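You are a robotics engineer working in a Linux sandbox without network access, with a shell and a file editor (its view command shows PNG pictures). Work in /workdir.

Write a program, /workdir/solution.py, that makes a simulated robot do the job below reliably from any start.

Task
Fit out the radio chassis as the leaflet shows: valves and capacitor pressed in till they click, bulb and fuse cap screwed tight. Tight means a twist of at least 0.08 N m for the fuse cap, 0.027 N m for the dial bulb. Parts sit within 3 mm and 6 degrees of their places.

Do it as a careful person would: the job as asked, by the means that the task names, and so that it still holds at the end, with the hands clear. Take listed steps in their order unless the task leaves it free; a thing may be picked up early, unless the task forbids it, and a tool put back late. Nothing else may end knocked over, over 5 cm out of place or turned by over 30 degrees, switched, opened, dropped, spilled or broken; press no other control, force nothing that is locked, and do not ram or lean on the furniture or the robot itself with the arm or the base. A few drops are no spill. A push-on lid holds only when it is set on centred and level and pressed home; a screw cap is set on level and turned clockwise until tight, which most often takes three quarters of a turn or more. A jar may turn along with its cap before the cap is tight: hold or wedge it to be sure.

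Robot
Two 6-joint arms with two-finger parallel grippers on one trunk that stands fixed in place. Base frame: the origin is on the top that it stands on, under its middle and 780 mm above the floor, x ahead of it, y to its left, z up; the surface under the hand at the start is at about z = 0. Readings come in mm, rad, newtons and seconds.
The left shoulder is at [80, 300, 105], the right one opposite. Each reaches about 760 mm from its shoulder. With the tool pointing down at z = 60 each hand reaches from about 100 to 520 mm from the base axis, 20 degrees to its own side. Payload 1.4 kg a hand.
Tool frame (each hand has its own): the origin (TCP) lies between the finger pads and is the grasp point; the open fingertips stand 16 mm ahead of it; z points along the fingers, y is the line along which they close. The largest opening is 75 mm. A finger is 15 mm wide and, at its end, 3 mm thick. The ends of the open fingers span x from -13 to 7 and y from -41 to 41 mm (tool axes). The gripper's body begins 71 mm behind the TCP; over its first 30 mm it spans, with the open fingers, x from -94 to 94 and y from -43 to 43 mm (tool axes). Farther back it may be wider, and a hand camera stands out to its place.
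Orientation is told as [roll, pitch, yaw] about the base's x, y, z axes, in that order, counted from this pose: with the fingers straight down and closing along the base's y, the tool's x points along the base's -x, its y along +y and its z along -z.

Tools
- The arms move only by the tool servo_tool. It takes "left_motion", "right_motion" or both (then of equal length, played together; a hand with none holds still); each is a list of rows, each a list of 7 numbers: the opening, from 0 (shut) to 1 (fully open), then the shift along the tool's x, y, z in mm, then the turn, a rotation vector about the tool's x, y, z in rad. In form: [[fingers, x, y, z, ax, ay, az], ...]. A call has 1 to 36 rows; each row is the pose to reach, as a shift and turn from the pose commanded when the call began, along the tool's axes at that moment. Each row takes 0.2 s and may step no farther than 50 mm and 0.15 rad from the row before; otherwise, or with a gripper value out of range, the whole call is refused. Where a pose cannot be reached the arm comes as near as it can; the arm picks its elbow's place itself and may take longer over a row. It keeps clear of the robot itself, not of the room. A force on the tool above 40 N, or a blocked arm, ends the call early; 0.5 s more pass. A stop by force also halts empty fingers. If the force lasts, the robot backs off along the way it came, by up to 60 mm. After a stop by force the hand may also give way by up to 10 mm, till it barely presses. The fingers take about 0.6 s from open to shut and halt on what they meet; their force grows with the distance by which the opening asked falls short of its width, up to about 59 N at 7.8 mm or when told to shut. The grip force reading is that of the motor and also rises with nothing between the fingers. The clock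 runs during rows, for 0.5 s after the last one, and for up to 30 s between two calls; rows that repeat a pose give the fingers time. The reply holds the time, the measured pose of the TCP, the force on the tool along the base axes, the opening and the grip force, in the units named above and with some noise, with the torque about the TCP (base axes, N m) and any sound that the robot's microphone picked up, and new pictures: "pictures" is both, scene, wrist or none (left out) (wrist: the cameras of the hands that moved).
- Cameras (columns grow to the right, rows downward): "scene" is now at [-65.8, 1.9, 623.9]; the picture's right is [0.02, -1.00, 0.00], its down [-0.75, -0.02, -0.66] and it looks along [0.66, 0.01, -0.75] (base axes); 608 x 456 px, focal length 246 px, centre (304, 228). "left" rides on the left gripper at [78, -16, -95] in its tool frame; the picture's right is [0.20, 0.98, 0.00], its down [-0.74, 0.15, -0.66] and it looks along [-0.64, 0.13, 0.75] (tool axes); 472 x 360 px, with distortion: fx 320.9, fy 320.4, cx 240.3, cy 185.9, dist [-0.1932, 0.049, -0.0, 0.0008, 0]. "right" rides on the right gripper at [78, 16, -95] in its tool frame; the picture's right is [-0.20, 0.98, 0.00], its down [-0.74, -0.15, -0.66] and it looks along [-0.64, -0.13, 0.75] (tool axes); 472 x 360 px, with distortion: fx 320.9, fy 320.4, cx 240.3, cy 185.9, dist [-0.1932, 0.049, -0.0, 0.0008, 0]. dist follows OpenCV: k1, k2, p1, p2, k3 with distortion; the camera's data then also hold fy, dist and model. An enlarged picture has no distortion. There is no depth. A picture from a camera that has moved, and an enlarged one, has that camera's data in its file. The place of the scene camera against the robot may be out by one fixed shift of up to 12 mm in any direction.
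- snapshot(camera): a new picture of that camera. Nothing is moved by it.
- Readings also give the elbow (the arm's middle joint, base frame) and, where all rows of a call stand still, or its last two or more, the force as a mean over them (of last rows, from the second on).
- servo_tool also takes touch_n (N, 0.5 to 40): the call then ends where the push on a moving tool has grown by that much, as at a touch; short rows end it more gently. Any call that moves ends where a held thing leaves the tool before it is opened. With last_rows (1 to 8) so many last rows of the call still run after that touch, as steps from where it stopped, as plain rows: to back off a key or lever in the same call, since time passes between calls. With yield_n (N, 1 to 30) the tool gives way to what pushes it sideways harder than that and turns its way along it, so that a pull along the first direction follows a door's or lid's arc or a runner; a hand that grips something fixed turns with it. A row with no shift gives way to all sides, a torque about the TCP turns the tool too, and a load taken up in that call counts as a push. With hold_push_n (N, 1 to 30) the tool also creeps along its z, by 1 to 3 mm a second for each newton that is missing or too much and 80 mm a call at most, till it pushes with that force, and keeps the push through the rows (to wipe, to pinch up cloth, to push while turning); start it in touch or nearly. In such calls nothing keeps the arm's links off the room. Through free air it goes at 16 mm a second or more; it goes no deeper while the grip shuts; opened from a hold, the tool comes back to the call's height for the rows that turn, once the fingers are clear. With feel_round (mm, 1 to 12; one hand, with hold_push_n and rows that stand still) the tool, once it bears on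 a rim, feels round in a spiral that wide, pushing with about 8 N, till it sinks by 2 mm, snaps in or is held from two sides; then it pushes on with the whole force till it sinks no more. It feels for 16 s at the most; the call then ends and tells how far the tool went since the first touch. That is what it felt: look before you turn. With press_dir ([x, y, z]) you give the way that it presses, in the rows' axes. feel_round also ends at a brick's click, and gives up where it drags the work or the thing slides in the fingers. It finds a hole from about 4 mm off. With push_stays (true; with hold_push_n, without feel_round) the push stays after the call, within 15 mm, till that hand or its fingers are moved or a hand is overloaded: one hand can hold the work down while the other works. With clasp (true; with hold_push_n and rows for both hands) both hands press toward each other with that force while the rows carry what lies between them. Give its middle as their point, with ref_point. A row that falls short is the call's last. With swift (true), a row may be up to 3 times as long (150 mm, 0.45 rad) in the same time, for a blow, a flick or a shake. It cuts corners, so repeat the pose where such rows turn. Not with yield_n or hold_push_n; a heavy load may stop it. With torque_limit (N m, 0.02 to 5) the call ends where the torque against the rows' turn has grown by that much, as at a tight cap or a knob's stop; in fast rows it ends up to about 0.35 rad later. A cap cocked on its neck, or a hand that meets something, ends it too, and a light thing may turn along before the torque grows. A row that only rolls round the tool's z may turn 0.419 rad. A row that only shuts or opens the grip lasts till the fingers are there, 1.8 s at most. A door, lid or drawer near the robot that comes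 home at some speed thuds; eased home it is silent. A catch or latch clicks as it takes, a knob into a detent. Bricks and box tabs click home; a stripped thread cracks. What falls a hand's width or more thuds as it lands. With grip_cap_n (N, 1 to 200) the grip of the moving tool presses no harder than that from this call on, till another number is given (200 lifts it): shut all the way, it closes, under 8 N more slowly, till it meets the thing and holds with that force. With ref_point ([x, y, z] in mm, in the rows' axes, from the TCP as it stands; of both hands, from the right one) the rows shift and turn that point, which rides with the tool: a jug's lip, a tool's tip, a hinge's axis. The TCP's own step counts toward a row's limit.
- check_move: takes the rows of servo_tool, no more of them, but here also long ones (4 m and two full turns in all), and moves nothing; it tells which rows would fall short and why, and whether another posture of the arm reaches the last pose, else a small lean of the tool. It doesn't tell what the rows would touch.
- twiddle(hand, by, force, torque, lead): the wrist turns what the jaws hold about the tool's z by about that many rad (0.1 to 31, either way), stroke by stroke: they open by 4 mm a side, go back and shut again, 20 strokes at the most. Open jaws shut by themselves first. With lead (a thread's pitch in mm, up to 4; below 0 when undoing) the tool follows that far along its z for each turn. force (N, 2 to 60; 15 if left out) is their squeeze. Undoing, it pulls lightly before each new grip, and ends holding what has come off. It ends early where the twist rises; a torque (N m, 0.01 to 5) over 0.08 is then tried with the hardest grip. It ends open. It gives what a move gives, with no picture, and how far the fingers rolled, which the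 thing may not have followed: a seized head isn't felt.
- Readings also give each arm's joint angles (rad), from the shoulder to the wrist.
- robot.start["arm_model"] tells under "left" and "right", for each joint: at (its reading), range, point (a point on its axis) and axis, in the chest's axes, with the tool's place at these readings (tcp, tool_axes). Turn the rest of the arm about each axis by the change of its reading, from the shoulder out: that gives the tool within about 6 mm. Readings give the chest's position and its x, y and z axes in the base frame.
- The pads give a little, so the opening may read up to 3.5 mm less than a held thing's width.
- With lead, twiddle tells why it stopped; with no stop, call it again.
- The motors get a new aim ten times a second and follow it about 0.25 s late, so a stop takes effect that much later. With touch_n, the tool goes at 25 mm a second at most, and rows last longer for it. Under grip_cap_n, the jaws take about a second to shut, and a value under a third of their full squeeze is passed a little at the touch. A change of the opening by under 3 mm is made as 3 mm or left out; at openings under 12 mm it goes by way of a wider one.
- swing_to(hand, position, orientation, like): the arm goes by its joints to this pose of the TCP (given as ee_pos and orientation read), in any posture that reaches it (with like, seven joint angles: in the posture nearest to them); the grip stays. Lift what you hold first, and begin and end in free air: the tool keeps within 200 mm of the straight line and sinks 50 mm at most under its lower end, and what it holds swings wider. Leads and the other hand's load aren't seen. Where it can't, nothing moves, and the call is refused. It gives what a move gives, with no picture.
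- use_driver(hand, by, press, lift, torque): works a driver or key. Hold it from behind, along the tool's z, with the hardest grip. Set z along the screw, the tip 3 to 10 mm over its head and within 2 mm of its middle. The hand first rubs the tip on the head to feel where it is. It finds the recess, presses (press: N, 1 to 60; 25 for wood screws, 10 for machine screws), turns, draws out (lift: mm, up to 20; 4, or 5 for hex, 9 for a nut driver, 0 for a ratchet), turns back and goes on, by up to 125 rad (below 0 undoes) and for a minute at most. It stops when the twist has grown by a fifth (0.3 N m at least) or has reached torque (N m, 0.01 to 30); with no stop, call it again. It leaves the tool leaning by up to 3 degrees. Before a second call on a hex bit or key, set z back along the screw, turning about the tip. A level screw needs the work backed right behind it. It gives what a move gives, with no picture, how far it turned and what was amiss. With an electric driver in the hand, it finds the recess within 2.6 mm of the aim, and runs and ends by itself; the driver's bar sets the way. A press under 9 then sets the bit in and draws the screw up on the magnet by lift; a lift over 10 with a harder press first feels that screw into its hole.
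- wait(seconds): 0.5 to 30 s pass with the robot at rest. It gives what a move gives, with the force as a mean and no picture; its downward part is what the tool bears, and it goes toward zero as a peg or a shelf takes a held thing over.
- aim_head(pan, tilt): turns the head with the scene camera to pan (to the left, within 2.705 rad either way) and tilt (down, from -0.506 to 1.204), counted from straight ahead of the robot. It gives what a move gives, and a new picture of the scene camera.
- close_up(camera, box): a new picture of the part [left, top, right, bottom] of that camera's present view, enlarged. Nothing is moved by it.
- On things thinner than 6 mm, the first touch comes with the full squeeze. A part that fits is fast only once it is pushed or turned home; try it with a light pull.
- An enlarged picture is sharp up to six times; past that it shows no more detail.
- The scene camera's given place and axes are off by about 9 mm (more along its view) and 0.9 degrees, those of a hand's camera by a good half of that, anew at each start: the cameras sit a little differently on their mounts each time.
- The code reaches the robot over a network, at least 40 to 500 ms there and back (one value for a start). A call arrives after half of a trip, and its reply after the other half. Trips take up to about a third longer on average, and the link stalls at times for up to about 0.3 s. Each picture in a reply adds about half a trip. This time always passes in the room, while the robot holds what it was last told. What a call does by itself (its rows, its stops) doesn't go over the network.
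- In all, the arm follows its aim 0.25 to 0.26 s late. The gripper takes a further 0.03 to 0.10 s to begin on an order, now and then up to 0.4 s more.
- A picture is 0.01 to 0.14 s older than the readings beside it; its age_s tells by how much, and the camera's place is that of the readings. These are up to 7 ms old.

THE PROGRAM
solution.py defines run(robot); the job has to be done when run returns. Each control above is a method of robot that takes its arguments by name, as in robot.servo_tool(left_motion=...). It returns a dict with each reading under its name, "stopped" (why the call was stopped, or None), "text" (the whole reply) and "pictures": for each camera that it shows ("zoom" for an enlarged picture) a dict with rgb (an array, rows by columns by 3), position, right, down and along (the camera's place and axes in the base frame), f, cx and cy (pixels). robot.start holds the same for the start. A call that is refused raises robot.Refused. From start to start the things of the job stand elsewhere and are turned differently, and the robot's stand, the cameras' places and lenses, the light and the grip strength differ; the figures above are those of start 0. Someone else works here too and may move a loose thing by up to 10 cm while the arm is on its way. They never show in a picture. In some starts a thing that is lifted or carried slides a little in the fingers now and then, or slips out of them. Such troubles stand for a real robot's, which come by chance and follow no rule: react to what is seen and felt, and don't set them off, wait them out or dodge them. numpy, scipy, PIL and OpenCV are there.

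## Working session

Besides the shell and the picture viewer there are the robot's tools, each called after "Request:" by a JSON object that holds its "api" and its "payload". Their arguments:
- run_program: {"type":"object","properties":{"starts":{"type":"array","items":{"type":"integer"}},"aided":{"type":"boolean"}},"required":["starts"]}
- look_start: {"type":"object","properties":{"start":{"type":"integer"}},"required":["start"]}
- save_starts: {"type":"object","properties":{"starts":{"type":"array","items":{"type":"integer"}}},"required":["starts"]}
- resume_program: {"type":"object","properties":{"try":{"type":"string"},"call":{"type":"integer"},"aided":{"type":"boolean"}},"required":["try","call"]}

Start 0 reads:
time_s: 0.0
left_ee_pos: [398.8, 297.2, 120.3]
left_orientation: [-0.005, -0.005, 0.004]
left_contact_force: [-0.7, -0.7, 0.3]
left_torque: [0.01, -0.02, 0.0]
left_opening: 75.0
left_gripper_force: 0.0
left_joint angles: [0.005, 0.428, 0.0, 1.321, 1.388, 1.566, 0.009]
left_elbow: [190.1, 299.0, 345.1]
right_ee_pos: [397.6, -297.8, 130.9]
right_orientation: [0.005, 0.0, -0.002]
right_contact_force: [-0.4, 0.4, -0.7]
right_torque: [-0.02, -0.01, 0.02]
right_opening: 75.0
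right_gripper_force: 0.2
right_joint angles: [0.003, 0.433, 0.0, 1.272, 1.436, 1.566, 0.005]
right_elbow: [191.1, -299.9, 344.9]
chest position: [0.0, 0.1, 105.1]
chest axes: [[1.0, 0.0, 0.0], [0.0, 1.0, 0.0], [0.0, 0.0, 1.0]]
head pan, tilt: [0.021, 0.855]
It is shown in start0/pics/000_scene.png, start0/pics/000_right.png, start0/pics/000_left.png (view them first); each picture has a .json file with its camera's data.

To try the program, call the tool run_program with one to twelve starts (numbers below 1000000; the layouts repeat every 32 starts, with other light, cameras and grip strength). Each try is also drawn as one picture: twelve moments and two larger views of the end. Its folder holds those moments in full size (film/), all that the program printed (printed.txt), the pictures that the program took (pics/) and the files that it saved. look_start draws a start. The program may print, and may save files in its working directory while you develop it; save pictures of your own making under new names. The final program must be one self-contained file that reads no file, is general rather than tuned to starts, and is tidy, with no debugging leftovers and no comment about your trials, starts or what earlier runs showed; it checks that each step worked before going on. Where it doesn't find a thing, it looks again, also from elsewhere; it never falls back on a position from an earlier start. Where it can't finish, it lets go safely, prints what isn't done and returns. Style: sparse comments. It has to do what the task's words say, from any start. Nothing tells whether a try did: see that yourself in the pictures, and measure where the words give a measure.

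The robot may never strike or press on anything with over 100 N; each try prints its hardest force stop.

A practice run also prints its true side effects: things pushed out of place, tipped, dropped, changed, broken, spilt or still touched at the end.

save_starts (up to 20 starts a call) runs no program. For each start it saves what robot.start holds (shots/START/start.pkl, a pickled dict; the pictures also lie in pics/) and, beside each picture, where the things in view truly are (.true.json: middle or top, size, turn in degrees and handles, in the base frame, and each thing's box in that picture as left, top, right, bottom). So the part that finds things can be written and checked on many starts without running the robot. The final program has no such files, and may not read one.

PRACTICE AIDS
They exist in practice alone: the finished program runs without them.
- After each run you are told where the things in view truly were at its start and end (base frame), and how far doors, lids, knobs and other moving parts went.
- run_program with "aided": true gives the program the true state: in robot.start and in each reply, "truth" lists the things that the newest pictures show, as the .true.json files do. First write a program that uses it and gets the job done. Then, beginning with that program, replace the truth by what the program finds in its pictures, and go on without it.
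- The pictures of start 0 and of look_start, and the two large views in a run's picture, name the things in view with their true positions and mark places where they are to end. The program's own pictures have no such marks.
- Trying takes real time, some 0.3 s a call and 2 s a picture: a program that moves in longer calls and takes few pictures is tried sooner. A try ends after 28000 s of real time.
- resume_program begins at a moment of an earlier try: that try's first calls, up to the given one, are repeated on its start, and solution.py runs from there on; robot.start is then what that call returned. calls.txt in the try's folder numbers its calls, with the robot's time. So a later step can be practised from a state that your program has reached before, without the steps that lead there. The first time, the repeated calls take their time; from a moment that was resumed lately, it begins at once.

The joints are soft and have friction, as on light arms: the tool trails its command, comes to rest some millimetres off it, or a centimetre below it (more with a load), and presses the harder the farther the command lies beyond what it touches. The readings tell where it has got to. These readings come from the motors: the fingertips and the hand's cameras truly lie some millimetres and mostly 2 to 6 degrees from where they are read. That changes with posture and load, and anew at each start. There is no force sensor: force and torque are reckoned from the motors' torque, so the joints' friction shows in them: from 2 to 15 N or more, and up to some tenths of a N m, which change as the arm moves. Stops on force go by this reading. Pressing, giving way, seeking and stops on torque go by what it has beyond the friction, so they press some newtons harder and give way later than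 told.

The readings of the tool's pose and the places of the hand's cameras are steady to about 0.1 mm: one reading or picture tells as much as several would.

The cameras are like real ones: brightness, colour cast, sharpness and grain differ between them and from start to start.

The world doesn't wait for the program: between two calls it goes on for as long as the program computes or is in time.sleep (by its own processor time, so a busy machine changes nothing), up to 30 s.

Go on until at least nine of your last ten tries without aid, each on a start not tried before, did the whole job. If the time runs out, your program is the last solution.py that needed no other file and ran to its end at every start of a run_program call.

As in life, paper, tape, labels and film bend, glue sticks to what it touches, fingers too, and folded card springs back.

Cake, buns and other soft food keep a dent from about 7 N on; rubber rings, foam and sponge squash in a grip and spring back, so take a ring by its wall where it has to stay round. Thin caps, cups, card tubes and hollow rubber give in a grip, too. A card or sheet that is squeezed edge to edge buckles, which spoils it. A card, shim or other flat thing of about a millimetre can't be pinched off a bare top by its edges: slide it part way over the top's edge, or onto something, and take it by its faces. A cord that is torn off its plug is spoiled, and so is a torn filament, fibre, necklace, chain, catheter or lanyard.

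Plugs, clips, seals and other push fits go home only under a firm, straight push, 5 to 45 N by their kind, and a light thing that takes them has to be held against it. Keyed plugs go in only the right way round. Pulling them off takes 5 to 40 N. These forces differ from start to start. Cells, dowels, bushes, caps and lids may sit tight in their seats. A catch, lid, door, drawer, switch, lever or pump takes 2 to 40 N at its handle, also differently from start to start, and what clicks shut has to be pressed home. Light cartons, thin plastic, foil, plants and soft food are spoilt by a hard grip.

```bash
cd /workdir; ls -laR . | head -50; cat start0/pics/*.json; nproc; free -g; python3 -V
```

```text
.:
total 16
drwxr-xr-x  4 agent agent 4096 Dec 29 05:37 .
drwxr-xr-x 22 root  root  4096 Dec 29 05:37 ..
drwxr-xr-x  2 agent agent 4096 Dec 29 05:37 pics
drwxr-xr-x  3 agent agent 4096 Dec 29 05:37 start0

./pics:
total 8
drwxr-xr-x 2 agent agent 4096 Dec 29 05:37 .
drwxr-xr-x 4 agent agent 4096 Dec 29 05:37 ..

./start0:
total 12
drwxr-xr-x 3 agent agent 4096 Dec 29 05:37 .
drwxr-xr-x 4 agent agent 4096 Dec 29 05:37 ..
drwxr-xr-x 2 agent agent 4096 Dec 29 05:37 pics

./start0/pics:
total 912
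drwxr-xr-x 2 agent agent   4096 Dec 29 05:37 .
drwxr-xr-x 3 agent agent   4096 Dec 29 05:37 ..
-rw-r--r-- 1 agent agent    270 Jan  1  1970 000_left.json
-rw-r--r-- 1 agent agent 225612 Jan  1  1970 000_left.png
-rw-r--r-- 1 agent agent    271 Jan  1  1970 000_right.json
-rw-r--r-- 1 agent agent 261671 Jan  1  1970 000_right.png
-rw-r--r-- 1 agent agent    193 Jan  1  1970 000_scene.json
-rw-r--r-- 1 agent agent 419113 Jan  1  1970 000_scene.png
{"position": [320.1, 281.4, 214.3], "right": [-0.207, 0.9784, -0.0078], "down": [0.7338, 0.1605, 0.6602], "along": [0.6471, 0.1309, -0.7511], "f": 320.9, "cx": 240.3, "cy": 185.9, "fy": 320.4, "dist": [-0.1932, 0.049, -0.0, 0.0008, 0], "model": "radial", "age_s": 0.044}{"position": [320.0, -282.6, 225.7], "right": [0.2041, 0.979, 0.0037], "down": [0.7378, -0.1564, 0.6567], "along": [0.6435, -0.1312, -0.7541], "f": 320.9, "cx": 240.3, "cy": 185.9, "fy": 320.4, "dist": [-0.1932, 0.049, -0.0, 0.0008, 0], "model": "radial", "age_s": 0.044}{"position": [-65.8, 1.9, 623.9], "right": [0.0209, -0.9998, 0.0], "down": [-0.7542, -0.0157, -0.6565], "along": [0.6563, 0.0137, -0.7543], "f": 246.1, "cx": 304.0, "cy": 228.0, "age_s": 0.029}2
               total        used        free      shared  buff/cache   available
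Mem:               3           0           3           0           0           3
Swap:              0           0           0
Python 3.13.15
```

View /workdir/start0/pics/000_scene.png

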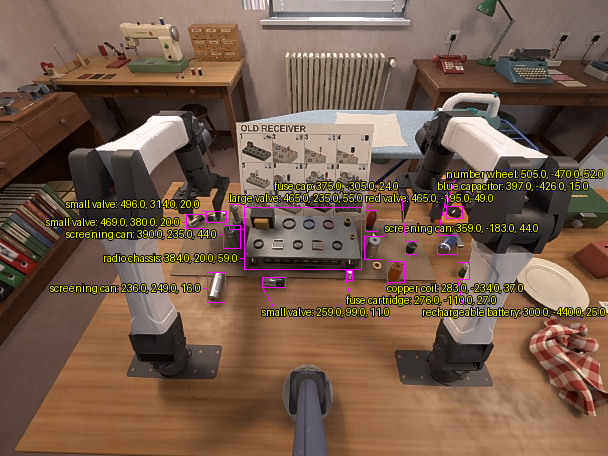

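View /workdir/start0/pics/000_right.png

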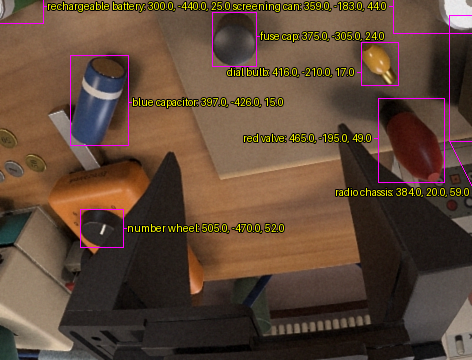

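View /workdir/start0/pics/000_left.png

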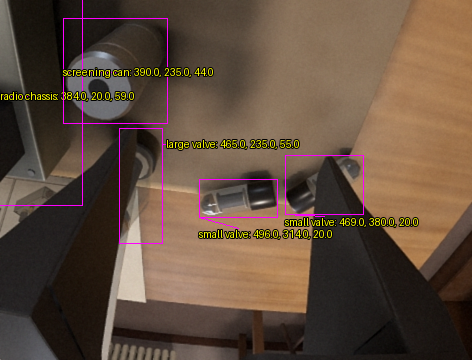

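Request:
{"api": "save_starts", "payload": {"starts": [0,1,2,3,4,5,6,7,8,9,10,11,12,13,14,15]}}

```text
shots/0: start.pkl, pics/000_scene.true.json, pics/000_right.true.json, pics/000_left.true.json
shots/1: start.pkl, pics/000_scene.true.json, pics/000_right.true.json, pics/000_left.true.json
shots/2: start.pkl, pics/000_scene.true.json, pics/000_right.true.json, pics/000_left.true.json
shots/3: start.pkl, pics/000_scene.true.json, pics/000_right.true.json, pics/000_left.true.json
shots/4: start.pkl, pics/000_scene.true.json, pics/000_right.true.json, pics/000_left.true.json
shots/5: start.pkl, pics/000_scene.true.json, pics/000_right.true.json, pics/000_left.true.json
shots/6: start.pkl, pics/000_scene.true.json, pics/000_right.true.json, pics/000_left.true.json
shots/7: start.pkl, pics/000_scene.true.json, pics/000_right.true.json, pics/000_left.true.json
shots/8: start.pkl, pics/000_scene.true.json, pics/000_right.true.json, pics/000_left.true.json
shots/9: start.pkl, pics/000_scene.true.json, pics/000_right.true.json, pics/000_left.true.json
shots/10: start.pkl, pics/000_scene.true.json, pics/000_right.true.json, pics/000_left.true.json
shots/11: start.pkl, pics/000_scene.true.json, pics/000_right.true.json, pics/000_left.true.json
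shots/12: start.pkl, pics/000_scene.true.json, pics/000_right.true.json, pics/000_left.true.json
shots/13: start.pkl, pics/000_scene.true.json, pics/000_right.true.json, pics/000_left.true.json
shots/14: start.pkl, pics/000_scene.true.json, pics/000_right.true.json, pics/000_left.true.json
shots/15: start.pkl, pics/000_scene.true.json, pics/000_right.true.json, pics/000_left.true.json
```

```bash
cd /workdir; cat > solution.py <<'E'
import numpy as np
from PIL import Image
def run(robot):
    print(robot.start.keys())
    print(robot.start['text'])
    print(robot.start['arm_model'])
    print(robot.start.get('truth'))
    for box in ([230,115,380,225],[235,120,305,170],[300,120,375,170],[235,160,305,215],[300,160,375,215],[240,195,370,285],[160,190,270,310],[350,190,480,300]):
        r=robot.close_up(camera='scene',box=box)
        print(r['text'], r['pictures']['zoom']['rgb'].shape)
E
```

```text
(no output)
```

Request:
{"api": "run_program", "payload": {"starts": [0], "aided": true}}

```text
start 0: the program ran to its end; ended at 2 s after 8 calls; force stops 0; side effects: none; picture: runs/002_start0/film.png
truly, at the start (base frame, mm): radio chassis middle [384.0, 20.0, 59.0], turned -90.0 degrees; screening can middle [390.0, 235.0, 44.0], turned -90.0 degrees; screening can middle [236.0, 249.0, 16.0], turned -88.0 degrees; screening can middle [359.0, -183.0, 44.0], turned -180.0 degrees; copper coil middle [283.0, -234.0, 37.0], turned -113.0 degrees; fuse cartridge middle [276.0, -110.0, 27.0], turned -15.0 degrees; small valve middle [259.0, 99.0, 11.0], turned 172.0 degrees; small valve middle [469.0, 380.0, 20.0], turned -137.0 degrees; small valve middle [496.0, 314.0, 20.0], turned 17.0 degrees; large valve middle [465.0, 235.0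, 55.0], turned -90.0 degrees; red valve middle [465.0, -195.0, 49.0], turned -90.0 degrees; blue capacitor middle [397.0, -426.0, 15.0], turned 45.0 degrees; fuse cap middle [375.0, -305.0, 24.0], turned 109.0 degrees; dial bulb middle [416.0, -210.0, 17.0], turned 121.0 degrees; rechargeable battery middle [300.0, -440.0, 25.0], turned -71.0 degrees; number wheel middle [505.0, -470.0, 52.0], turned to 0.0 degrees (shut 0.0, open 270.0)
truly, at the end (base frame, mm): radio chassis middle [384.0, 20.0, 59.0], turned -90.0 degrees; screening can middle [390.0, 235.0, 44.0], turned -90.0 degrees; screening can middle [236.0, 249.0, 16.0], turned -88.0 degrees; screening can middle [359.0, -183.0, 44.0], turned -180.0 degrees; copper coil middle [283.0, -234.0, 37.0], turned -113.0 degrees; fuse cartridge middle [276.0, -110.0, 27.0], turned -15.0 degrees; small valve middle [259.0, 99.0, 11.0], turned 172.0 degrees; small valve middle [469.0, 380.0, 20.0], turned -137.0 degrees; small valve middle [496.0, 314.0, 20.0], turned 17.0 degrees; large valve middle [465.0, 235.0, 55.0], turned -90.0 degrees; red valve middle [465.0, -195.0, 49.0], turned -90.0 degrees; blue capacitor middle [397.0, -426.0, 15.0], turned 45.0 degrees; fuse cap middle [375.0, -305.0, 24.0], turned 109.0 degrees; dial bulb middle [416.0, -210.0, 17.0], turned 121.0 degrees; rechargeable battery middle [300.0, -440.0, 25.0], turned -71.0 degrees; number wheel middle [505.0, -470.0, 52.0], turned to 0.0 degrees (shut 0.0, open 270.0)
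truly, parts that move: number wheel turns from 0 (shut) to 270 (open) degrees: 0 at the start, 0 to 0 on the way, 0 at the end
'name': 'screening can', 'centre': [236.0, 249.0, 16.0], 'size': [34.0, 34.0, 70.0], 'yaw': -88.0, 'tilt': 90, 'foot_top_z': [-7.0, 40.0]}, {'name': 'screening can', 'centre': [359.0, -183.0, 44.0], 'size': [34.0, 34.0, 70.0], 'yaw': -180.0, 'tilt': 0, 'foot_top_z': [9.0, 79.0]}, {'name': 'copper coil', 'centre': [283.0, -234.0, 37.0], 'size': [26.0, 26.0, 56.0], 'yaw': -113.0, 'tilt': 0, 'foot_top_z': [9.0, 65.0]}, {'name': 'fuse cartridge', 'centre': [276.0, -110.0, 27.0], 'size': [13.0, 13.0, 36.0], 'yaw': -15.0, 'tilt': 0, 'foot_top_z': [9.0, 45.0]}, {'name': 'small valve', 'centre': [259.0, 99.0, 11.0], 'size': [22.0, 22.0, 62.0], 'yaw': 172.0, 'tilt': 91, 'foot_top_z': [-5.0, 27.0]}, {'name': 'small valve', 'centre': [469.0, 380.0, 20.0], 'size': [22.0, 22.0, 62.0], 'yaw': -137.0, 'tilt': 91, 'foot_top_z': [7.0, 33.0]}, {'name': 'small valve', 'centre': [496.0, 314.0, 20.0], 'size': [22.0, 22.0, 62.0], 'yaw': 17.0, 'tilt': 91, 'foot_top_z': [7.0, 33.0]}, {'name': 'large valve', 'centre': [465.0, 235.0, 55.0], 'size': [39.0, 39.0, 91.0], 'yaw': -90.0, 'tilt': 0, 'foot_top_z': [9.0, 100.0]}, {'name': 'red valve', 'centre': [465.0, -195.0, 49.0], 'size': [32.0, 32.0, 79.0], 'yaw': -90.0, 'tilt': 0, 'foot_top_z': [9.0, 88.0]}, {'name': 'blue capacitor', 'centre': [397.0, -426.0, 15.0], 'size': [30.0, 30.0, 68.0], 'yaw': 45.0, 'tilt': 90, 'foot_top_z': [-6.0, 36.0]}, {'name': 'fuse cap', 'centre': [375.0, -305.0, 24.0], 'size': [27.0, 27.0, 30.0], 'yaw': 109.0, 'tilt': 0, 'foot_top_z': [9.0, 39.0]}, {'name': 'dial bulb', 'centre': [416.0, -210.0, 17.0], 'size': [16.0, 16.0, 34.0], 'yaw': 121.0, 'tilt': 90, 'foot_top_z': [8.0, 26.0]}, {'name': 'rechargeable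 battery', 'centre': [300.0, -440.0, 25.0], 'size': [26.0, 26.0, 50.0], 'yaw': -71.0, 'tilt': 0, 'foot_top_z': [0.0, 50.0]}, {'name': 'number wheel', 'centre': [505.0, -470.0, 52.0], 'handles': [[505.0, -470.0, 55.0]], 'moves': 'turns', 'axis': [0.0, 0.0, -1.0], 'pivot': [505.0, -470.0, 45.0], 'now': 0.0, 'shut_open': [0.0, 270.0]}]
4.05 times; it has an f, cx and cy of its own (456, 608, 3)
8.69 times; it has an f, cx and cy of its own (456, 608, 3)
8.11 times; it has an f, cx and cy of its own (456, 608, 3)
8.29 times; it has an f, cx and cy of its own (456, 608, 3)
8.11 times; it has an f, cx and cy of its own (456, 608, 3)
4.68 times; it has an f, cx and cy of its own (456, 608, 3)
3.80 times; it has an f, cx and cy of its own (456, 608, 3)
4.15 times; it has an f, cx and cy of its own (456, 608, 3)
```

```bash
cd /workdir; ls runs/*/ runs/*/pics; head -c 5000 runs/002_start0/printed.txt; cat runs/002_start0/calls.txt; ls shots/1 shots/1/pics; pip list 2>/dev/null
```

```text
runs/002_start0/:
calls.txt
film
film.png
pics
printed.txt
solution.py

runs/002_start0/pics:
000_left.json
000_left.png
000_right.json
000_right.png
000_scene.json
000_scene.png
001_zoom.json
001_zoom.png
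002_zoom.json
002_zoom.png
003_zoom.json
003_zoom.png
004_zoom.json
004_zoom.png
005_zoom.json
005_zoom.png
006_zoom.json
006_zoom.png
007_zoom.json
007_zoom.png
008_zoom.json
008_zoom.png
dict_keys(['stopped', 'text', 'time_s', 'left_ee_pos', 'left_orientation', 'left_contact_force', 'left_torque', 'left_opening', 'left_gripper_force', 'left_joint angles', 'left_elbow', 'right_ee_pos', 'right_orientation', 'right_contact_force', 'right_torque', 'right_opening', 'right_gripper_force', 'right_joint angles', 'right_elbow', 'chest position', 'chest axes', 'head pan, tilt', 'truth', 'pictures', 'arm_model'])
time_s: 0.0
left_ee_pos: [398.8, 297.2, 120.3]
left_orientation: [-0.005, -0.005, 0.004]
left_contact_force: [-0.7, -0.7, 0.3]
left_torque: [0.01, -0.02, 0.0]
left_opening: 75.0
left_gripper_force: 0.0
left_joint angles: [0.005, 0.428, 0.0, 1.321, 1.388, 1.566, 0.009]
left_elbow: [190.1, 299.0, 345.1]
right_ee_pos: [397.6, -297.8, 130.9]
right_orientation: [0.005, 0.0, -0.002]
right_contact_force: [-0.4, 0.4, -0.7]
right_torque: [-0.02, -0.01, 0.02]
right_opening: 75.0
right_gripper_force: 0.2
right_joint angles: [0.003, 0.433, 0.0, 1.272, 1.436, 1.566, 0.005]
right_elbow: [191.1, -299.9, 344.9]
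chest position: [0.0, 0.1, 105.1]
chest axes: [[1.0, 0.0, 0.0], [0.0, 1.0, 0.0], [0.0, 0.0, 1.0]]
head pan, tilt: [0.021, 0.855]
{'left': {'at': [0.00471, 0.4283, 0.0, 1.32034, 1.38701, 1.56608, 0.0082], 'range': [[-2.58309, 3.01942], [-1.53589, 2.05949], [0.0, 0.0], [0.03491, 3.05433], [-1.53589, 1.53589], [0.03491, 3.10669], [-2.05949, 2.05949]], 'point': [[60.0, 300.0, -40.9], [80.0, 299.9, 0.0], [80.0, 299.9, 0.0], [189.7, 299.4, 240.2], [441.4, 298.2, 255.9], [481.3, 298.0, 182.1], [442.1, 298.0, 146.6]], 'axis': [[0.0, 0.0, -1.0], [0.0047, 1.0, 0.0], [0.0, 0.0, 0.0], [0.0047, 1.0, 0.0], [0.0047, 1.0, 0.0], [1.0, -0.0047, 0.0059], [-0.0059, 0.0047, 1.0]], 'slides': [False, False, False, False, False, False, False], 'tcp': [398.8, 297.3, 15.3], 'tool_axes': [[-1.0, -0.0036, -0.0059], [-0.0035, 1.0, -0.0047], [0.0059, -0.0047, -1.0]]}, 'right': {'at': [0.00349, 0.43232, 0.0, 1.27252, 1.43623, 1.56556, 0.00506], 'range': [[-2.58309, 3.01942], [-1.53589, 2.05949], [0.0, 0.0], [0.03491, 3.05433], [-1.53589, 1.53589], [0.03491, 3.10669], [-2.05949, 2.05949]], 'point': [[60.0, -300.0, -40.9], [80.0, -299.9, 0.0], [80.0, -299.9, 0.0], [190.6, -299.5, 239.7], [441.4, -298.6, 266.4], [481.0, -298.5, 192.4], [441.5, -298.5, 157.1]], 'axis': [[0.0, 0.0, 1.0], [-0.0036, 1.0, 0.0], [0.0, 0.0, 0.0], [-0.0036, 1.0, 0.0], [-0.0036, 1.0, 0.0], [-1.0, -0.0036, -0.0005], [0.0005, 0.0052, -1.0]], 'slides': [False, False, False, False, False, False, False], 'tcp': [397.6, -297.7, 26.1], 'tool_axes': [[-1.0, 0.0015, -0.0004], [0.0015, 1.0, 0.0052], [0.0005, 0.0052, -1.0]]}}
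[{'name': 'radio chassis', 'centre': [384.0, 20.0, 59.0], 'size': [324.0, 173.0, 100.0], 'yaw': -90.0, 'tilt': 0, 'foot_top_z': [9.0, 109.0]}, {'name': 'screening can', 'centre': [390.0, 235.0, 44.0], 'size': [34.0, 34.0, 70.0], 'yaw': -90.0, 'tilt': 0, 'foot_top_z': [9.0, 79.0]}, {'name': 'screening can', 'centre': [236.0, 249.0, 16.0], 'size': [34.0, 34.0, 70.0], 'yaw': -88.0, 'tilt': 90, 'foot_top_z': [-7.0, 40.0]}, {'name': 'screening can', 'centre': [359.0, -183.0, 44.0], 'size': [34.0, 34.0, 70.0], 'yaw': -180.0, 'tilt': 0, 'foot_top_z': [9.0, 79.0]}, {'name': 'copper coil', 'centre': [283.0, -234.0, 37.0], 'size': [26.0, 26.0, 56.0], 'yaw': -113.0, 'tilt': 0, 'foot_top_z': [9.0, 65.0]}, {'name': 'fuse cartridge', 'centre': [276.0, -110.0, 27.0], 'size': [13.0, 13.0, 36.0], 'yaw': -15.0, 'tilt': 0, 'foot_top_z': [9.0, 45.0]}, {'name': 'small valve', 'centre': [259.0, 99.0, 11.0], 'size': [22.0, 22.0, 62.0], 'yaw': 172.0, 'tilt': 91, 'foot_top_z': [-5.0, 27.0]}, {'name': 'small valve', 'centre': [469.0, 380.0, 20.0], 'size': [22.0, 22.0, 62.0], 'yaw': -137.0, 'tilt': 91, 'foot_top_z': [7.0, 33.0]}, {'name': 'small valve', 'centre': [496.0, 314.0, 20.0], 'size': [22.0, 22.0, 62.0], 'yaw': 17.0, 'tilt': 91, 'foot_top_z': [7.0, 33.0]}, {'name': 'large valve', 'centre': [465.0, 235.0, 55.0], 'size': [39.0, 39.0, 91.0], 'yaw': -90.0, 'tilt': 0, 'foot_top_z': [9.0, 100.0]}, {'name': 'red valve', 'centre': [465.0, -195.0, 49.0], 'size': [32.0, 32.0, 79.0], 'yaw': -90.0, 'tilt': 0, 'foot_top_z': [9.0, 88.0]}, {'name': 'blue capacitor', 'centre': [397.0, -426.0, 15.0], 'size': [30.0, 30.0, 68.0], 'yaw': 45.0, 'tilt': 90, 'foot_top_z': [-6.0, 36.0]}, {'name': 'fuse cap', 'centre': [375.0, -305.0, 24.0], 'size': [27.0, 27.0, 30.0], 'yaw': 109.0, 'tilt': 0, 'foot_top_z': [9.0,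 39.0]}, {'name': 'dial bulb', 'centre': [416.0, -210.0, 17.0], 'size': [16.0, 16.0, 34.0], 'yaw': 121.0, 'tilt': 90, 'foot_top_z': [8.0, 26.0]}, {'name': 'rechargeable battery', 'centre': [300.0, -440.0, 25.0], 'size': [26.0, 26.0, 50.0], 'yaw': -71.0, 'tilt': 0, 'foot_top_z': [0.0, 50.0]}, {'name': 'number wheel', 'centre': [505.0, -470.0, 52.0], 'handles': [[505.0, -470.0, 55.0]], 'moves': 'turns', 'axis': [0.0, 0.0, -1.0], 'pivot': [505.0, -470.0, 45.0], 'now': 0.0, 'shut_open': [0.0, 270.0]}]
4.05 times; it has an f, cx and cy of its own (456, 608, 3)
8.69 times; it has an f, cx 1 0.1 s close_up
2 0.4 s close_up
3 0.7 s close_up
4 0.9 s close_up
5 1.1 s close_up
6 1.4 s close_up
7 1.6 s close_up
8 1.9 s close_up
shots/1:
pics
start.pkl

shots/1/pics:
000_left.json
000_left.png
000_left.true.json
000_right.json
000_right.png
000_right.true.json
000_scene.json
000_scene.png
000_scene.true.json
```

View /workdir/runs/002_start0/pics/001_zoom.png

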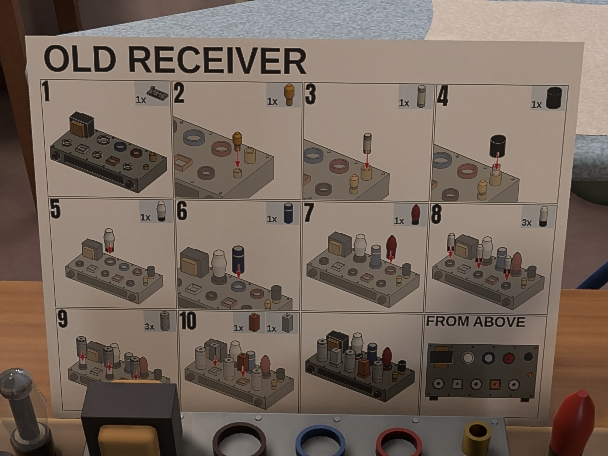

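```bash
cd /workdir; mkdir -p tmp; cat > mont.py <<'E'
import sys
from PIL import Image, ImageDraw
def mont(files,out,cols=2,scale=1.0,label=True):
    ims=[Image.open(f).convert('RGB') if isinstance(f,str) else Image.fromarray(f) for f in files]
    ims=[i.resize((int(i.width*scale),int(i.height*scale)),Image.LANCZOS) for i in ims]
    w=max(i.width for i in ims);h=max(i.height for i in ims)
    rows=(len(ims)+cols-1)//cols
    M=Image.new('RGB',(w*cols,h*rows))
    for k,i in enumerate(ims):
        M.paste(i,((k%cols)*w,(k//cols)*h))
        if label and isinstance(files[k],str): ImageDraw.Draw(M).text(((k%cols)*w+3,(k//cols)*h+3),files[k][-32:],fill=(0,255,0))
    M.save(out)
if __name__=='__main__':
    mont(sys.argv[4:],sys.argv[1],int(sys.argv[2]),float(sys.argv[3]))
E
python3 mont.py tmp/a.png 2 1.2 runs/002_start0/pics/00[2-5]_zoom.png; python3 mont.py tmp/b.png 2 1.2 runs/002_start0/pics/00[6-8]_zoom.png; python3 -c "
import cv2,scipy,numpy,PIL;print(cv2.__version__,scipy.__version__,numpy.__version__,PIL.__version__)
import pkgutil;print([m.name for m in pkgutil.iter_modules() if 'site-packages' in str(m.module_finder)])"; which gcc cc g++ clang; lscpu | head -40
```

```text
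4.12.0 1.16.1 2.3.5 12.3.0
['OpenGL', 'PIL', 'absl', 'etils', 'fsspec', 'glfw', 'importlib_resources', 'mujoco', 'numpy', 'scipy', 'typing_extensions', 'zipp']which: no gcc in (/usr/local/sbin:/usr/local/bin:/usr/sbin:/usr/bin:/sbin:/bin)
which: no cc in (/usr/local/sbin:/usr/local/bin:/usr/sbin:/usr/bin:/sbin:/bin)
which: no g++ in (/usr/local/sbin:/usr/local/bin:/usr/sbin:/usr/bin:/sbin:/bin)
which: no clang in (/usr/local/sbin:/usr/local/bin:/usr/sbin:/usr/bin:/sbin:/bin)
bash: lscpu: command not found
```

View /workdir/tmp/a.png

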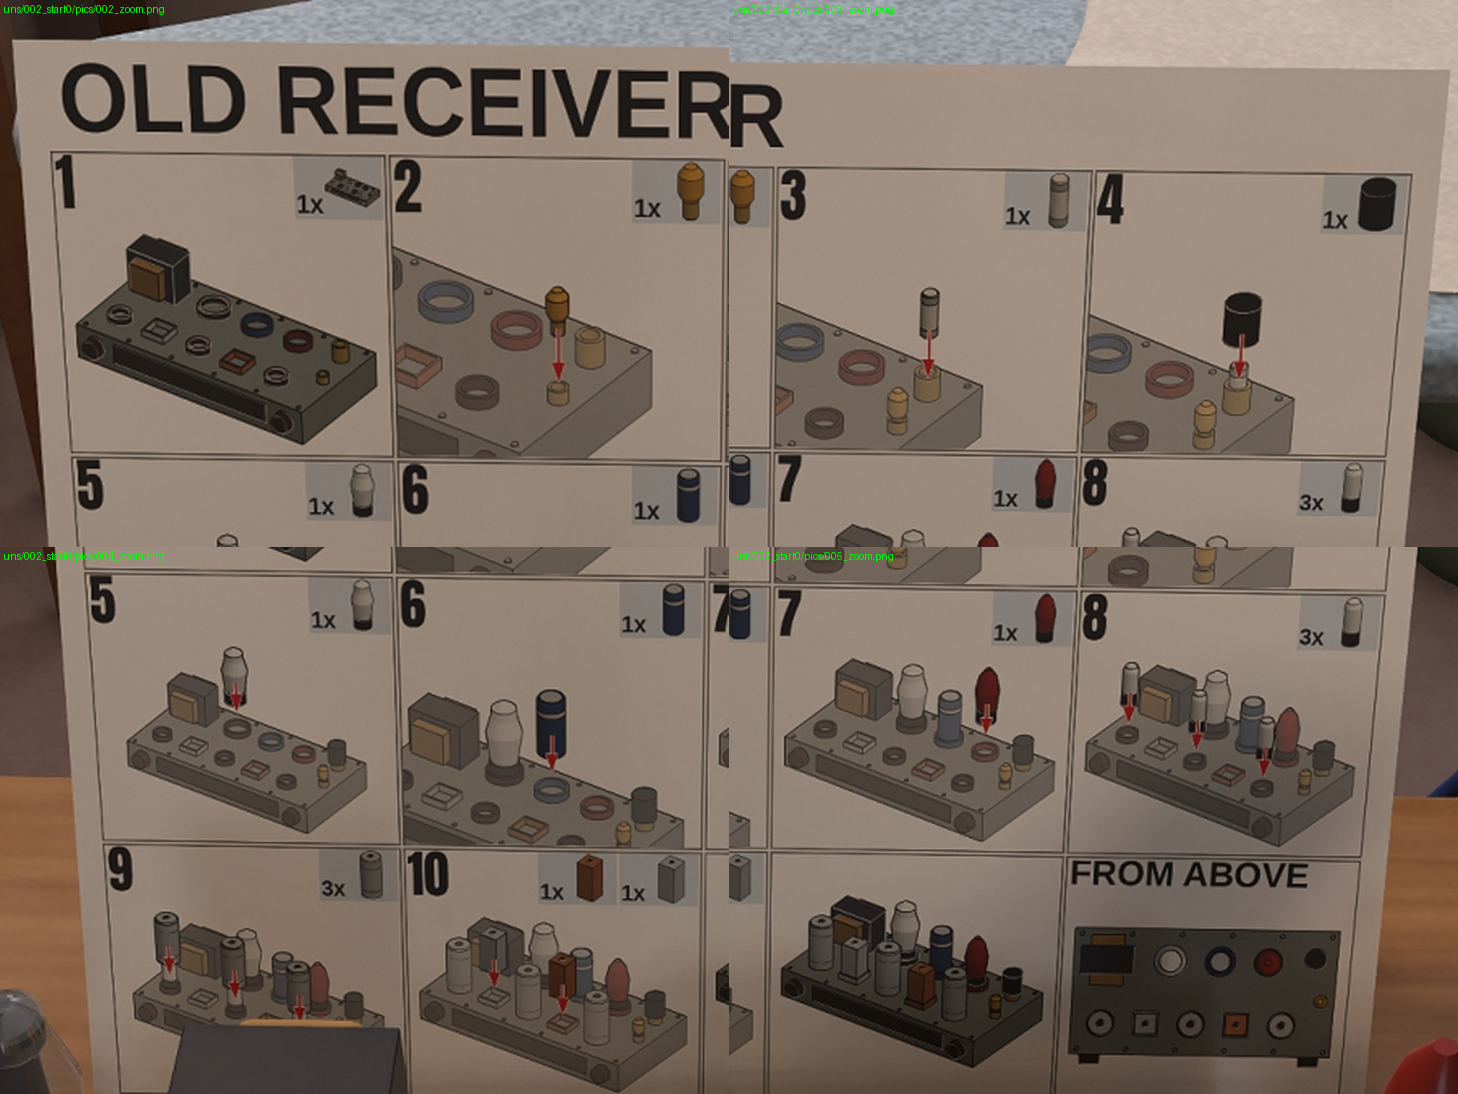

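View /workdir/tmp/b.png

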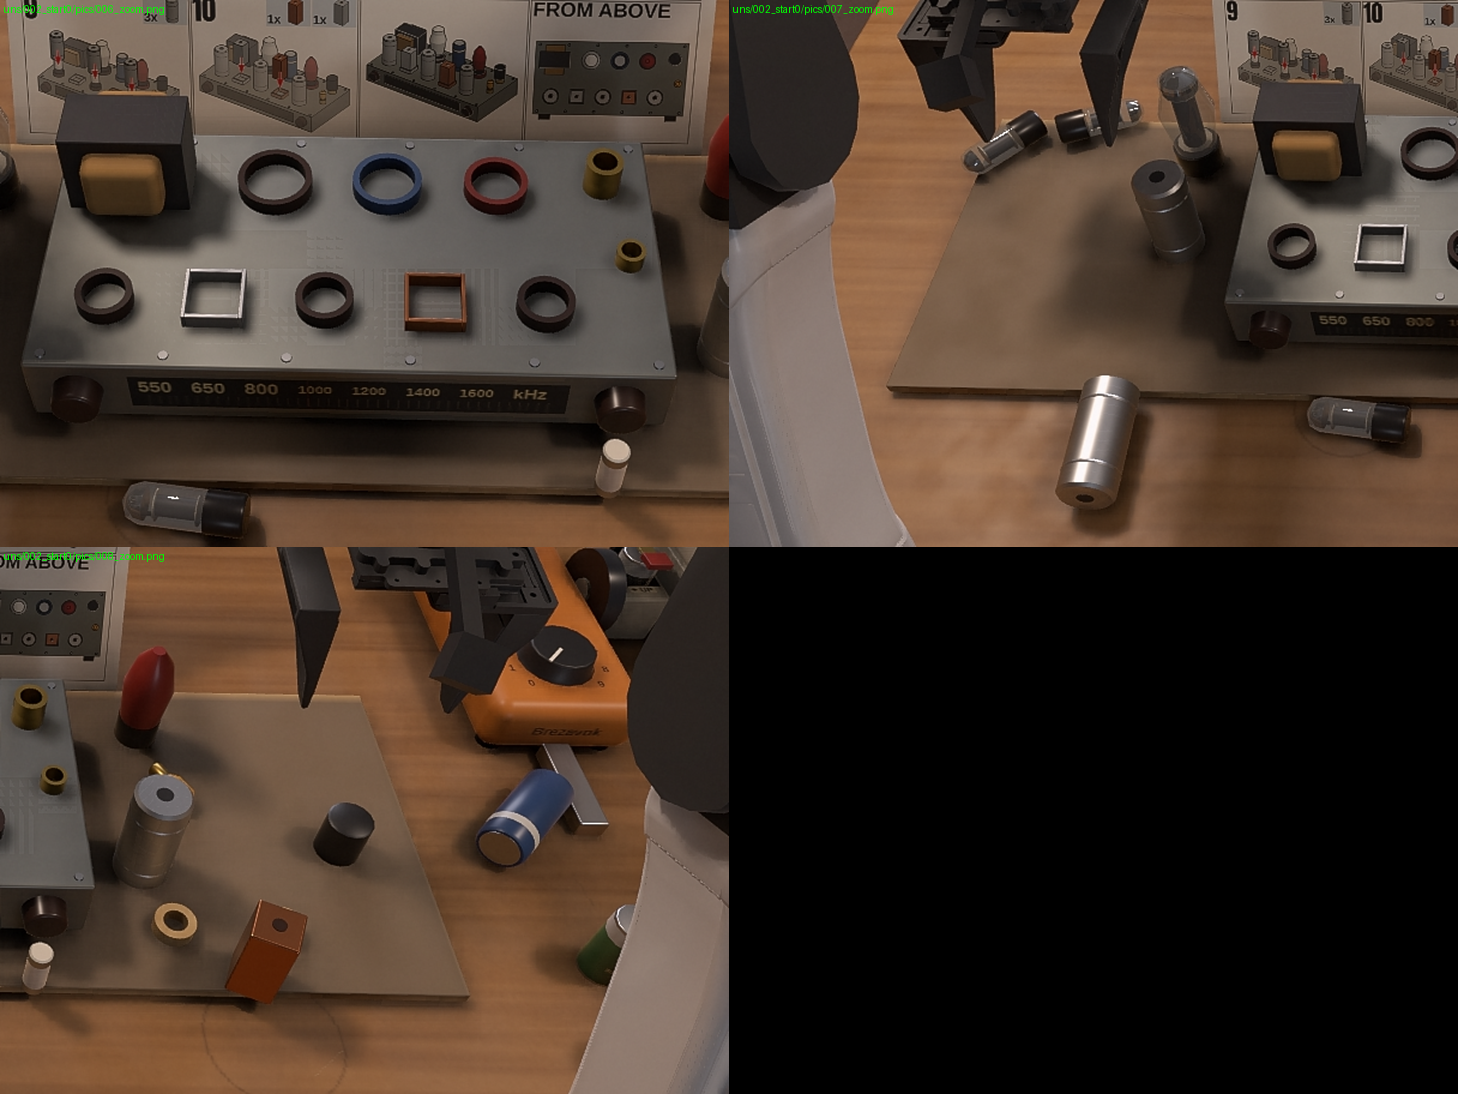

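```bash
cd /workdir; python3 mont.py tmp/a.png 3 1.0 shots/{1,2,3,4,5,6}/pics/000_scene.png; python3 mont.py tmp/b.png 3 1.0 shots/{7,8,9,10,11,12}/pics/000_scene.png; cat shots/1/pics/000_scene.true.json | head -c 1500; python3 - <<'E'
import json,pickle
for s in range(16):
    d={}
    for c in ('scene','left','right'):
        t=json.load(open(f'shots/{s}/pics/000_{c}.true.json'))
        t=t if isinstance(t,list) else t['things']
        for o in t: d[(o['name'],tuple(o.get('centre',[])))]=o
    print('--',s)
    for k,o in sorted(d.items()): print('  ',k,o.get('size'),o.get('yaw'),o.get('tilt'))
    if s>3:break
E
```

```text
{"time_s": 0.0, "things": [{"name": "radio chassis", "centre": [384.0, -80.0, 59.0], "size": [324.0, 173.0, 100.0], "yaw": -90.0, "tilt": 0, "foot_top_z": [9.0, 109.0], "box": [236, 191, 372, 263]}, {"name": "screening can", "centre": [390.0, 135.0, 44.0], "size": [34.0, 34.0, 70.0], "yaw": -90.0, "tilt": 0, "foot_top_z": [9.0, 79.0], "box": [206, 216, 226, 243]}, {"name": "screening can", "centre": [366.0, 245.0, 44.0], "size": [34.0, 34.0, 70.0], "yaw": -157.0, "tilt": 0, "foot_top_z": [9.0, 79.0], "box": [157, 227, 181, 255]}, {"name": "screening can", "centre": [375.0, -279.0, 44.0], "size": [34.0, 34.0, 70.0], "yaw": -108.0, "tilt": 0, "foot_top_z": [9.0, 79.0], "box": [370, 208, 389, 234]}, {"name": "silver coil", "centre": [458.0, 245.0, 37.0], "size": [26.0, 26.0, 56.0], "yaw": -120.0, "tilt": 0, "foot_top_z": [9.0, 65.0], "box": [166, 203, 186, 225]}, {"name": "copper coil", "centre": [405.0, -413.0, 37.0], "size": [26.0, 26.0, 56.0], "yaw": 5.0, "tilt": 0, "foot_top_z": [9.0, 65.0], "box": [414, 199, 434, 221]}, {"name": "fuse cartridge", "centre": [255.0, -236.0, 6.0], "size": [13.0, 13.0, 36.0], "yaw": -90.0, "tilt": 90, "foot_top_z":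 [-1.0, 14.0], "box": [368, 263, 376, 278]}, {"name": "small valve", "centre": [307.0, 116.0, 20.0], "size": [22.0, 22.0, 62.0], "yaw": -6.0, "tilt": 91, "foot_top_z": [7.0, 33.0], "box": [210, 257, 238, 268]}, {"name": "small valve", "centre": [291.0, 241.0, 20.0], "size": [22.0, 22.0, 62.0], "yaw": 86.0, "tilt": 91, "foot_top_z": [7-- 0
   ('blue capacitor', (397.0, -426.0, 15.0)) [30.0, 30.0, 68.0] 45.0 90
   ('copper coil', (283.0, -234.0, 37.0)) [26.0, 26.0, 56.0] -113.0 0
   ('dial bulb', (416.0, -210.0, 17.0)) [16.0, 16.0, 34.0] 121.0 90
   ('fuse cap', (375.0, -305.0, 24.0)) [27.0, 27.0, 30.0] 109.0 0
   ('fuse cartridge', (276.0, -110.0, 27.0)) [13.0, 13.0, 36.0] -15.0 0
   ('large valve', (465.0, 235.0, 55.0)) [39.0, 39.0, 91.0] -90.0 0
   ('number wheel', (505.0, -470.0, 52.0)) None None None
   ('radio chassis', (384.0, 20.0, 59.0)) [324.0, 173.0, 100.0] -90.0 0
   ('rechargeable battery', (300.0, -440.0, 25.0)) [26.0, 26.0, 50.0] -71.0 0
   ('red valve', (465.0, -195.0, 49.0)) [32.0, 32.0, 79.0] -90.0 0
   ('screening can', (236.0, 249.0, 16.0)) [34.0, 34.0, 70.0] -88.0 90
   ('screening can', (359.0, -183.0, 44.0)) [34.0, 34.0, 70.0] -180.0 0
   ('screening can', (390.0, 235.0, 44.0)) [34.0, 34.0, 70.0] -90.0 0
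   ('small valve', (259.0, 99.0, 11.0)) [22.0, 22.0, 62.0] 172.0 91
   ('small valve', (469.0, 380.0, 20.0)) [22.0, 22.0, 62.0] -137.0 91
   ('small valve', (496.0, 314.0, 20.0)) [22.0, 22.0, 62.0] 17.0 91
-- 1
   ('blue capacitor', (478.0, -443.0, 24.0)) [30.0, 30.0, 68.0] 167.0 90
   ('copper coil', (405.0, -413.0, 37.0)) [26.0, 26.0, 56.0] 5.0 0
   ('dial bulb', (451.0, -387.0, 17.0)) [16.0, 16.0, 34.0] 72.0 90
   ('fuse cap', (347.0, -426.0, 24.0)) [27.0, 27.0, 30.0] -86.0 0
   ('fuse cartridge', (255.0, -236.0, 6.0)) [13.0, 13.0, 36.0] -90.0 90
   ('large valve', (465.0, 135.0, 55.0)) [39.0, 39.0, 91.0] -90.0 0
   ('radio board', (390.0, -80.0, 9.0)) [750.0, 230.0, 18.0] -90.0 0
   ('radio chassis', (384.0, -80.0, 59.0)) [324.0, 173.0, 100.0] -90.0 0
   ('red valve', (465.0, -295.0, 49.0)) [32.0, 32.0, 79.0] -90.0 0
   ('screening can', (366.0, 245.0, 44.0)) [34.0, 34.0, 70.0] -157.0 0
   ('screening can', (375.0, -279.0, 44.0)) [34.0, 34.0, 70.0] -108.0 0
   ('screening can', (390.0, 135.0, 44.0)) [34.0, 34.0, 70.0] -90.0 0
   ('silver coil', (458.0, 245.0, 37.0)) [26.0, 26.0, 56.0] -120.0 0
   ('small valve', (291.0, 241.0, 20.0)) [22.0, 22.0, 62.0] 86.0 91
   ('small valve', (307.0, 116.0, 20.0)) [22.0, 22.0, 62.0] -6.0 91
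   ('small valve', (377.0, 328.0, 11.0)) [22.0, 22.0, 62.0] 16.0 91
-- 2
   ('blue capacitor', (477.0, -430.0, 24.0)) [30.0, 30.0, 68.0] 148.0 90
   ('fuse cap', (351.0, -453.0, 24.0)) [27.0, 27.0, 30.0] 106.0 0
   ('fuse cartridge', (315.0, -295.0, 27.0)) [13.0, 13.0, 36.0] -90.0 0
   ('large valve', (465.0, 135.0, 55.0)) [39.0, 39.0, 91.0] -90.0 0
   ('number wheel', (505.0, -570.0, 52.0)) None None None
   ('radio board', (390.0, -80.0, 9.0)) [750.0, 230.0, 18.0] -90.0 0
   ('radio chassis', (384.0, -80.0, 59.0)) [324.0, 173.0, 100.0] -90.0 0
   ('radio leaflet', (605.0, -80.0, 133.0)) [420.0, 193.0, 265.0] -90.0 0
   ('red valve', (452.0, -291.0, 25.0)) [32.0, 32.0, 79.0] -39.0 87
   ('screening can', (362.0, -298.0, 44.0)) [34.0, 34.0, 70.0] -42.0 0
   ('screening can', (390.0, 135.0, 44.0)) [34.0, 34.0, 70.0] -90.0 0
   ('screening can', (455.0, 330.0, 17.0)) [34.0, 34.0, 70.0] -1.0 90
   ('silver coil', (402.0, 236.0, 37.0)) [26.0, 26.0, 56.0] -13.0 0
   ('small valve', (220.0, 62.0, 11.0)) [22.0, 22.0, 62.0] -20.0 91
   ('small valve', (327.0, 328.0, 11.0)) [22.0, 22.0, 62.0] -172.0 91
   ('small valve', (368.0, 332.0, 11.0)) [22.0, 22.0, 62.0] 76.0 91
-- 3
   ('blue capacitor', (425.0, -344.0, 24.0)) [30.0, 30.0, 68.0] -149.0 90
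   ('copper coil', (422.0, -288.0, 37.0)) [26.0, 26.0, 56.0] -19.0 0
   ('dial bulb', (504.0, -310.0, 17.0)) [16.0, 16.0, 34.0] 61.0 90
   ('fuse cap', (352.0, -309.0, 24.0)) [27.0, 27.0, 30.0] -168.0 0
   ('fuse cartridge', (276.0, -166.0, 27.0)) [13.0, 13.0, 36.0] -63.0 0
   ('large valve', (465.0, 235.0, 55.0)) [39.0, 39.0, 91.0] -90.0 0
   ('number wheel', (505.0, -470.0, 52.0)) None None None
   ('radio chassis', (384.0, 20.0, 59.0)) [324.0, 173.0, 100.0] -90.0 0
   ('rechargeable battery', (300.0, -440.0, 25.0)) [26.0, 26.0, 50.0] -71.0 0
   ('red valve', (451.0, -177.0, 24.0)) [32.0, 32.0, 79.0] 100.0 87
   ('screening can', (368.0, -199.0, 44.0)) [34.0, 34.0, 70.0] 169.0 0
   ('screening can', (390.0, 235.0, 44.0)) [34.0, 34.0, 70.0] -90.0 0
   ('silver coil', (405.0, 357.0, 37.0)) [26.0, 26.0, 56.0] 137.0 0
   ('small valve', (254.0, 193.0, 16.0)) [22.0, 22.0, 62.0] -139.0 80
   ('small valve', (448.0, 319.0, 20.0)) [22.0, 22.0, 62.0] 10.0 91
   ('small valve', (574.0, 262.0, 11.0)) [22.0, 22.0, 62.0] -28.0 91
-- 4
   ('blue capacitor', (475.0, -376.0, 24.0)) [30.0, 30.0, 68.0] 134.0 90
   ('copper coil', (218.0, -377.0, 28.0)) [26.0, 26.0, 56.0] -49.0 0
   ('fuse cartridge', (297.0, -289.0, 27.0)) [13.0, 13.0, 36.0] 116.0 0
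   ('large valve', (463.0, 115.0, 28.0)) [39.0, 39.0, 91.0] -77.0 87
   ('radio board', (390.0, -80.0, 9.0)) [750.0, 230.0, 18.0] -90.0 0
   ('radio chassis', (384.0, -80.0, 59.0)) [324.0, 173.0, 100.0] -90.0 0
   ('radio leaflet', (605.0, -80.0, 133.0)) [420.0, 193.0, 265.0] -90.0 0
   ('rechargeable battery', (300.0, -540.0, 25.0)) [26.0, 26.0, 50.0] -71.0 0
   ('red valve', (465.0, -295.0, 49.0)) [32.0, 32.0, 79.0] -90.0 0
   ('screening can', (360.0, -290.0, 44.0)) [34.0, 34.0, 70.0] 10.0 0
   ('screening can', (390.0, 135.0, 44.0)) [34.0, 34.0, 70.0] -90.0 0
   ('screening can', (426.0, 291.0, 44.0)) [34.0, 34.0, 70.0] -146.0 0
   ('silver coil', (372.0, 324.0, 28.0)) [26.0, 26.0, 56.0] 115.0 0
   ('small valve', (253.0, 115.0, 15.0)) [22.0, 22.0, 62.0] -172.0 103
   ('small valve', (257.0, 252.0, 16.0)) [22.0, 22.0, 62.0] 142.0 79
   ('small valve', (281.0, 344.0, 11.0)) [22.0, 22.0, 62.0] -180.0 91
```

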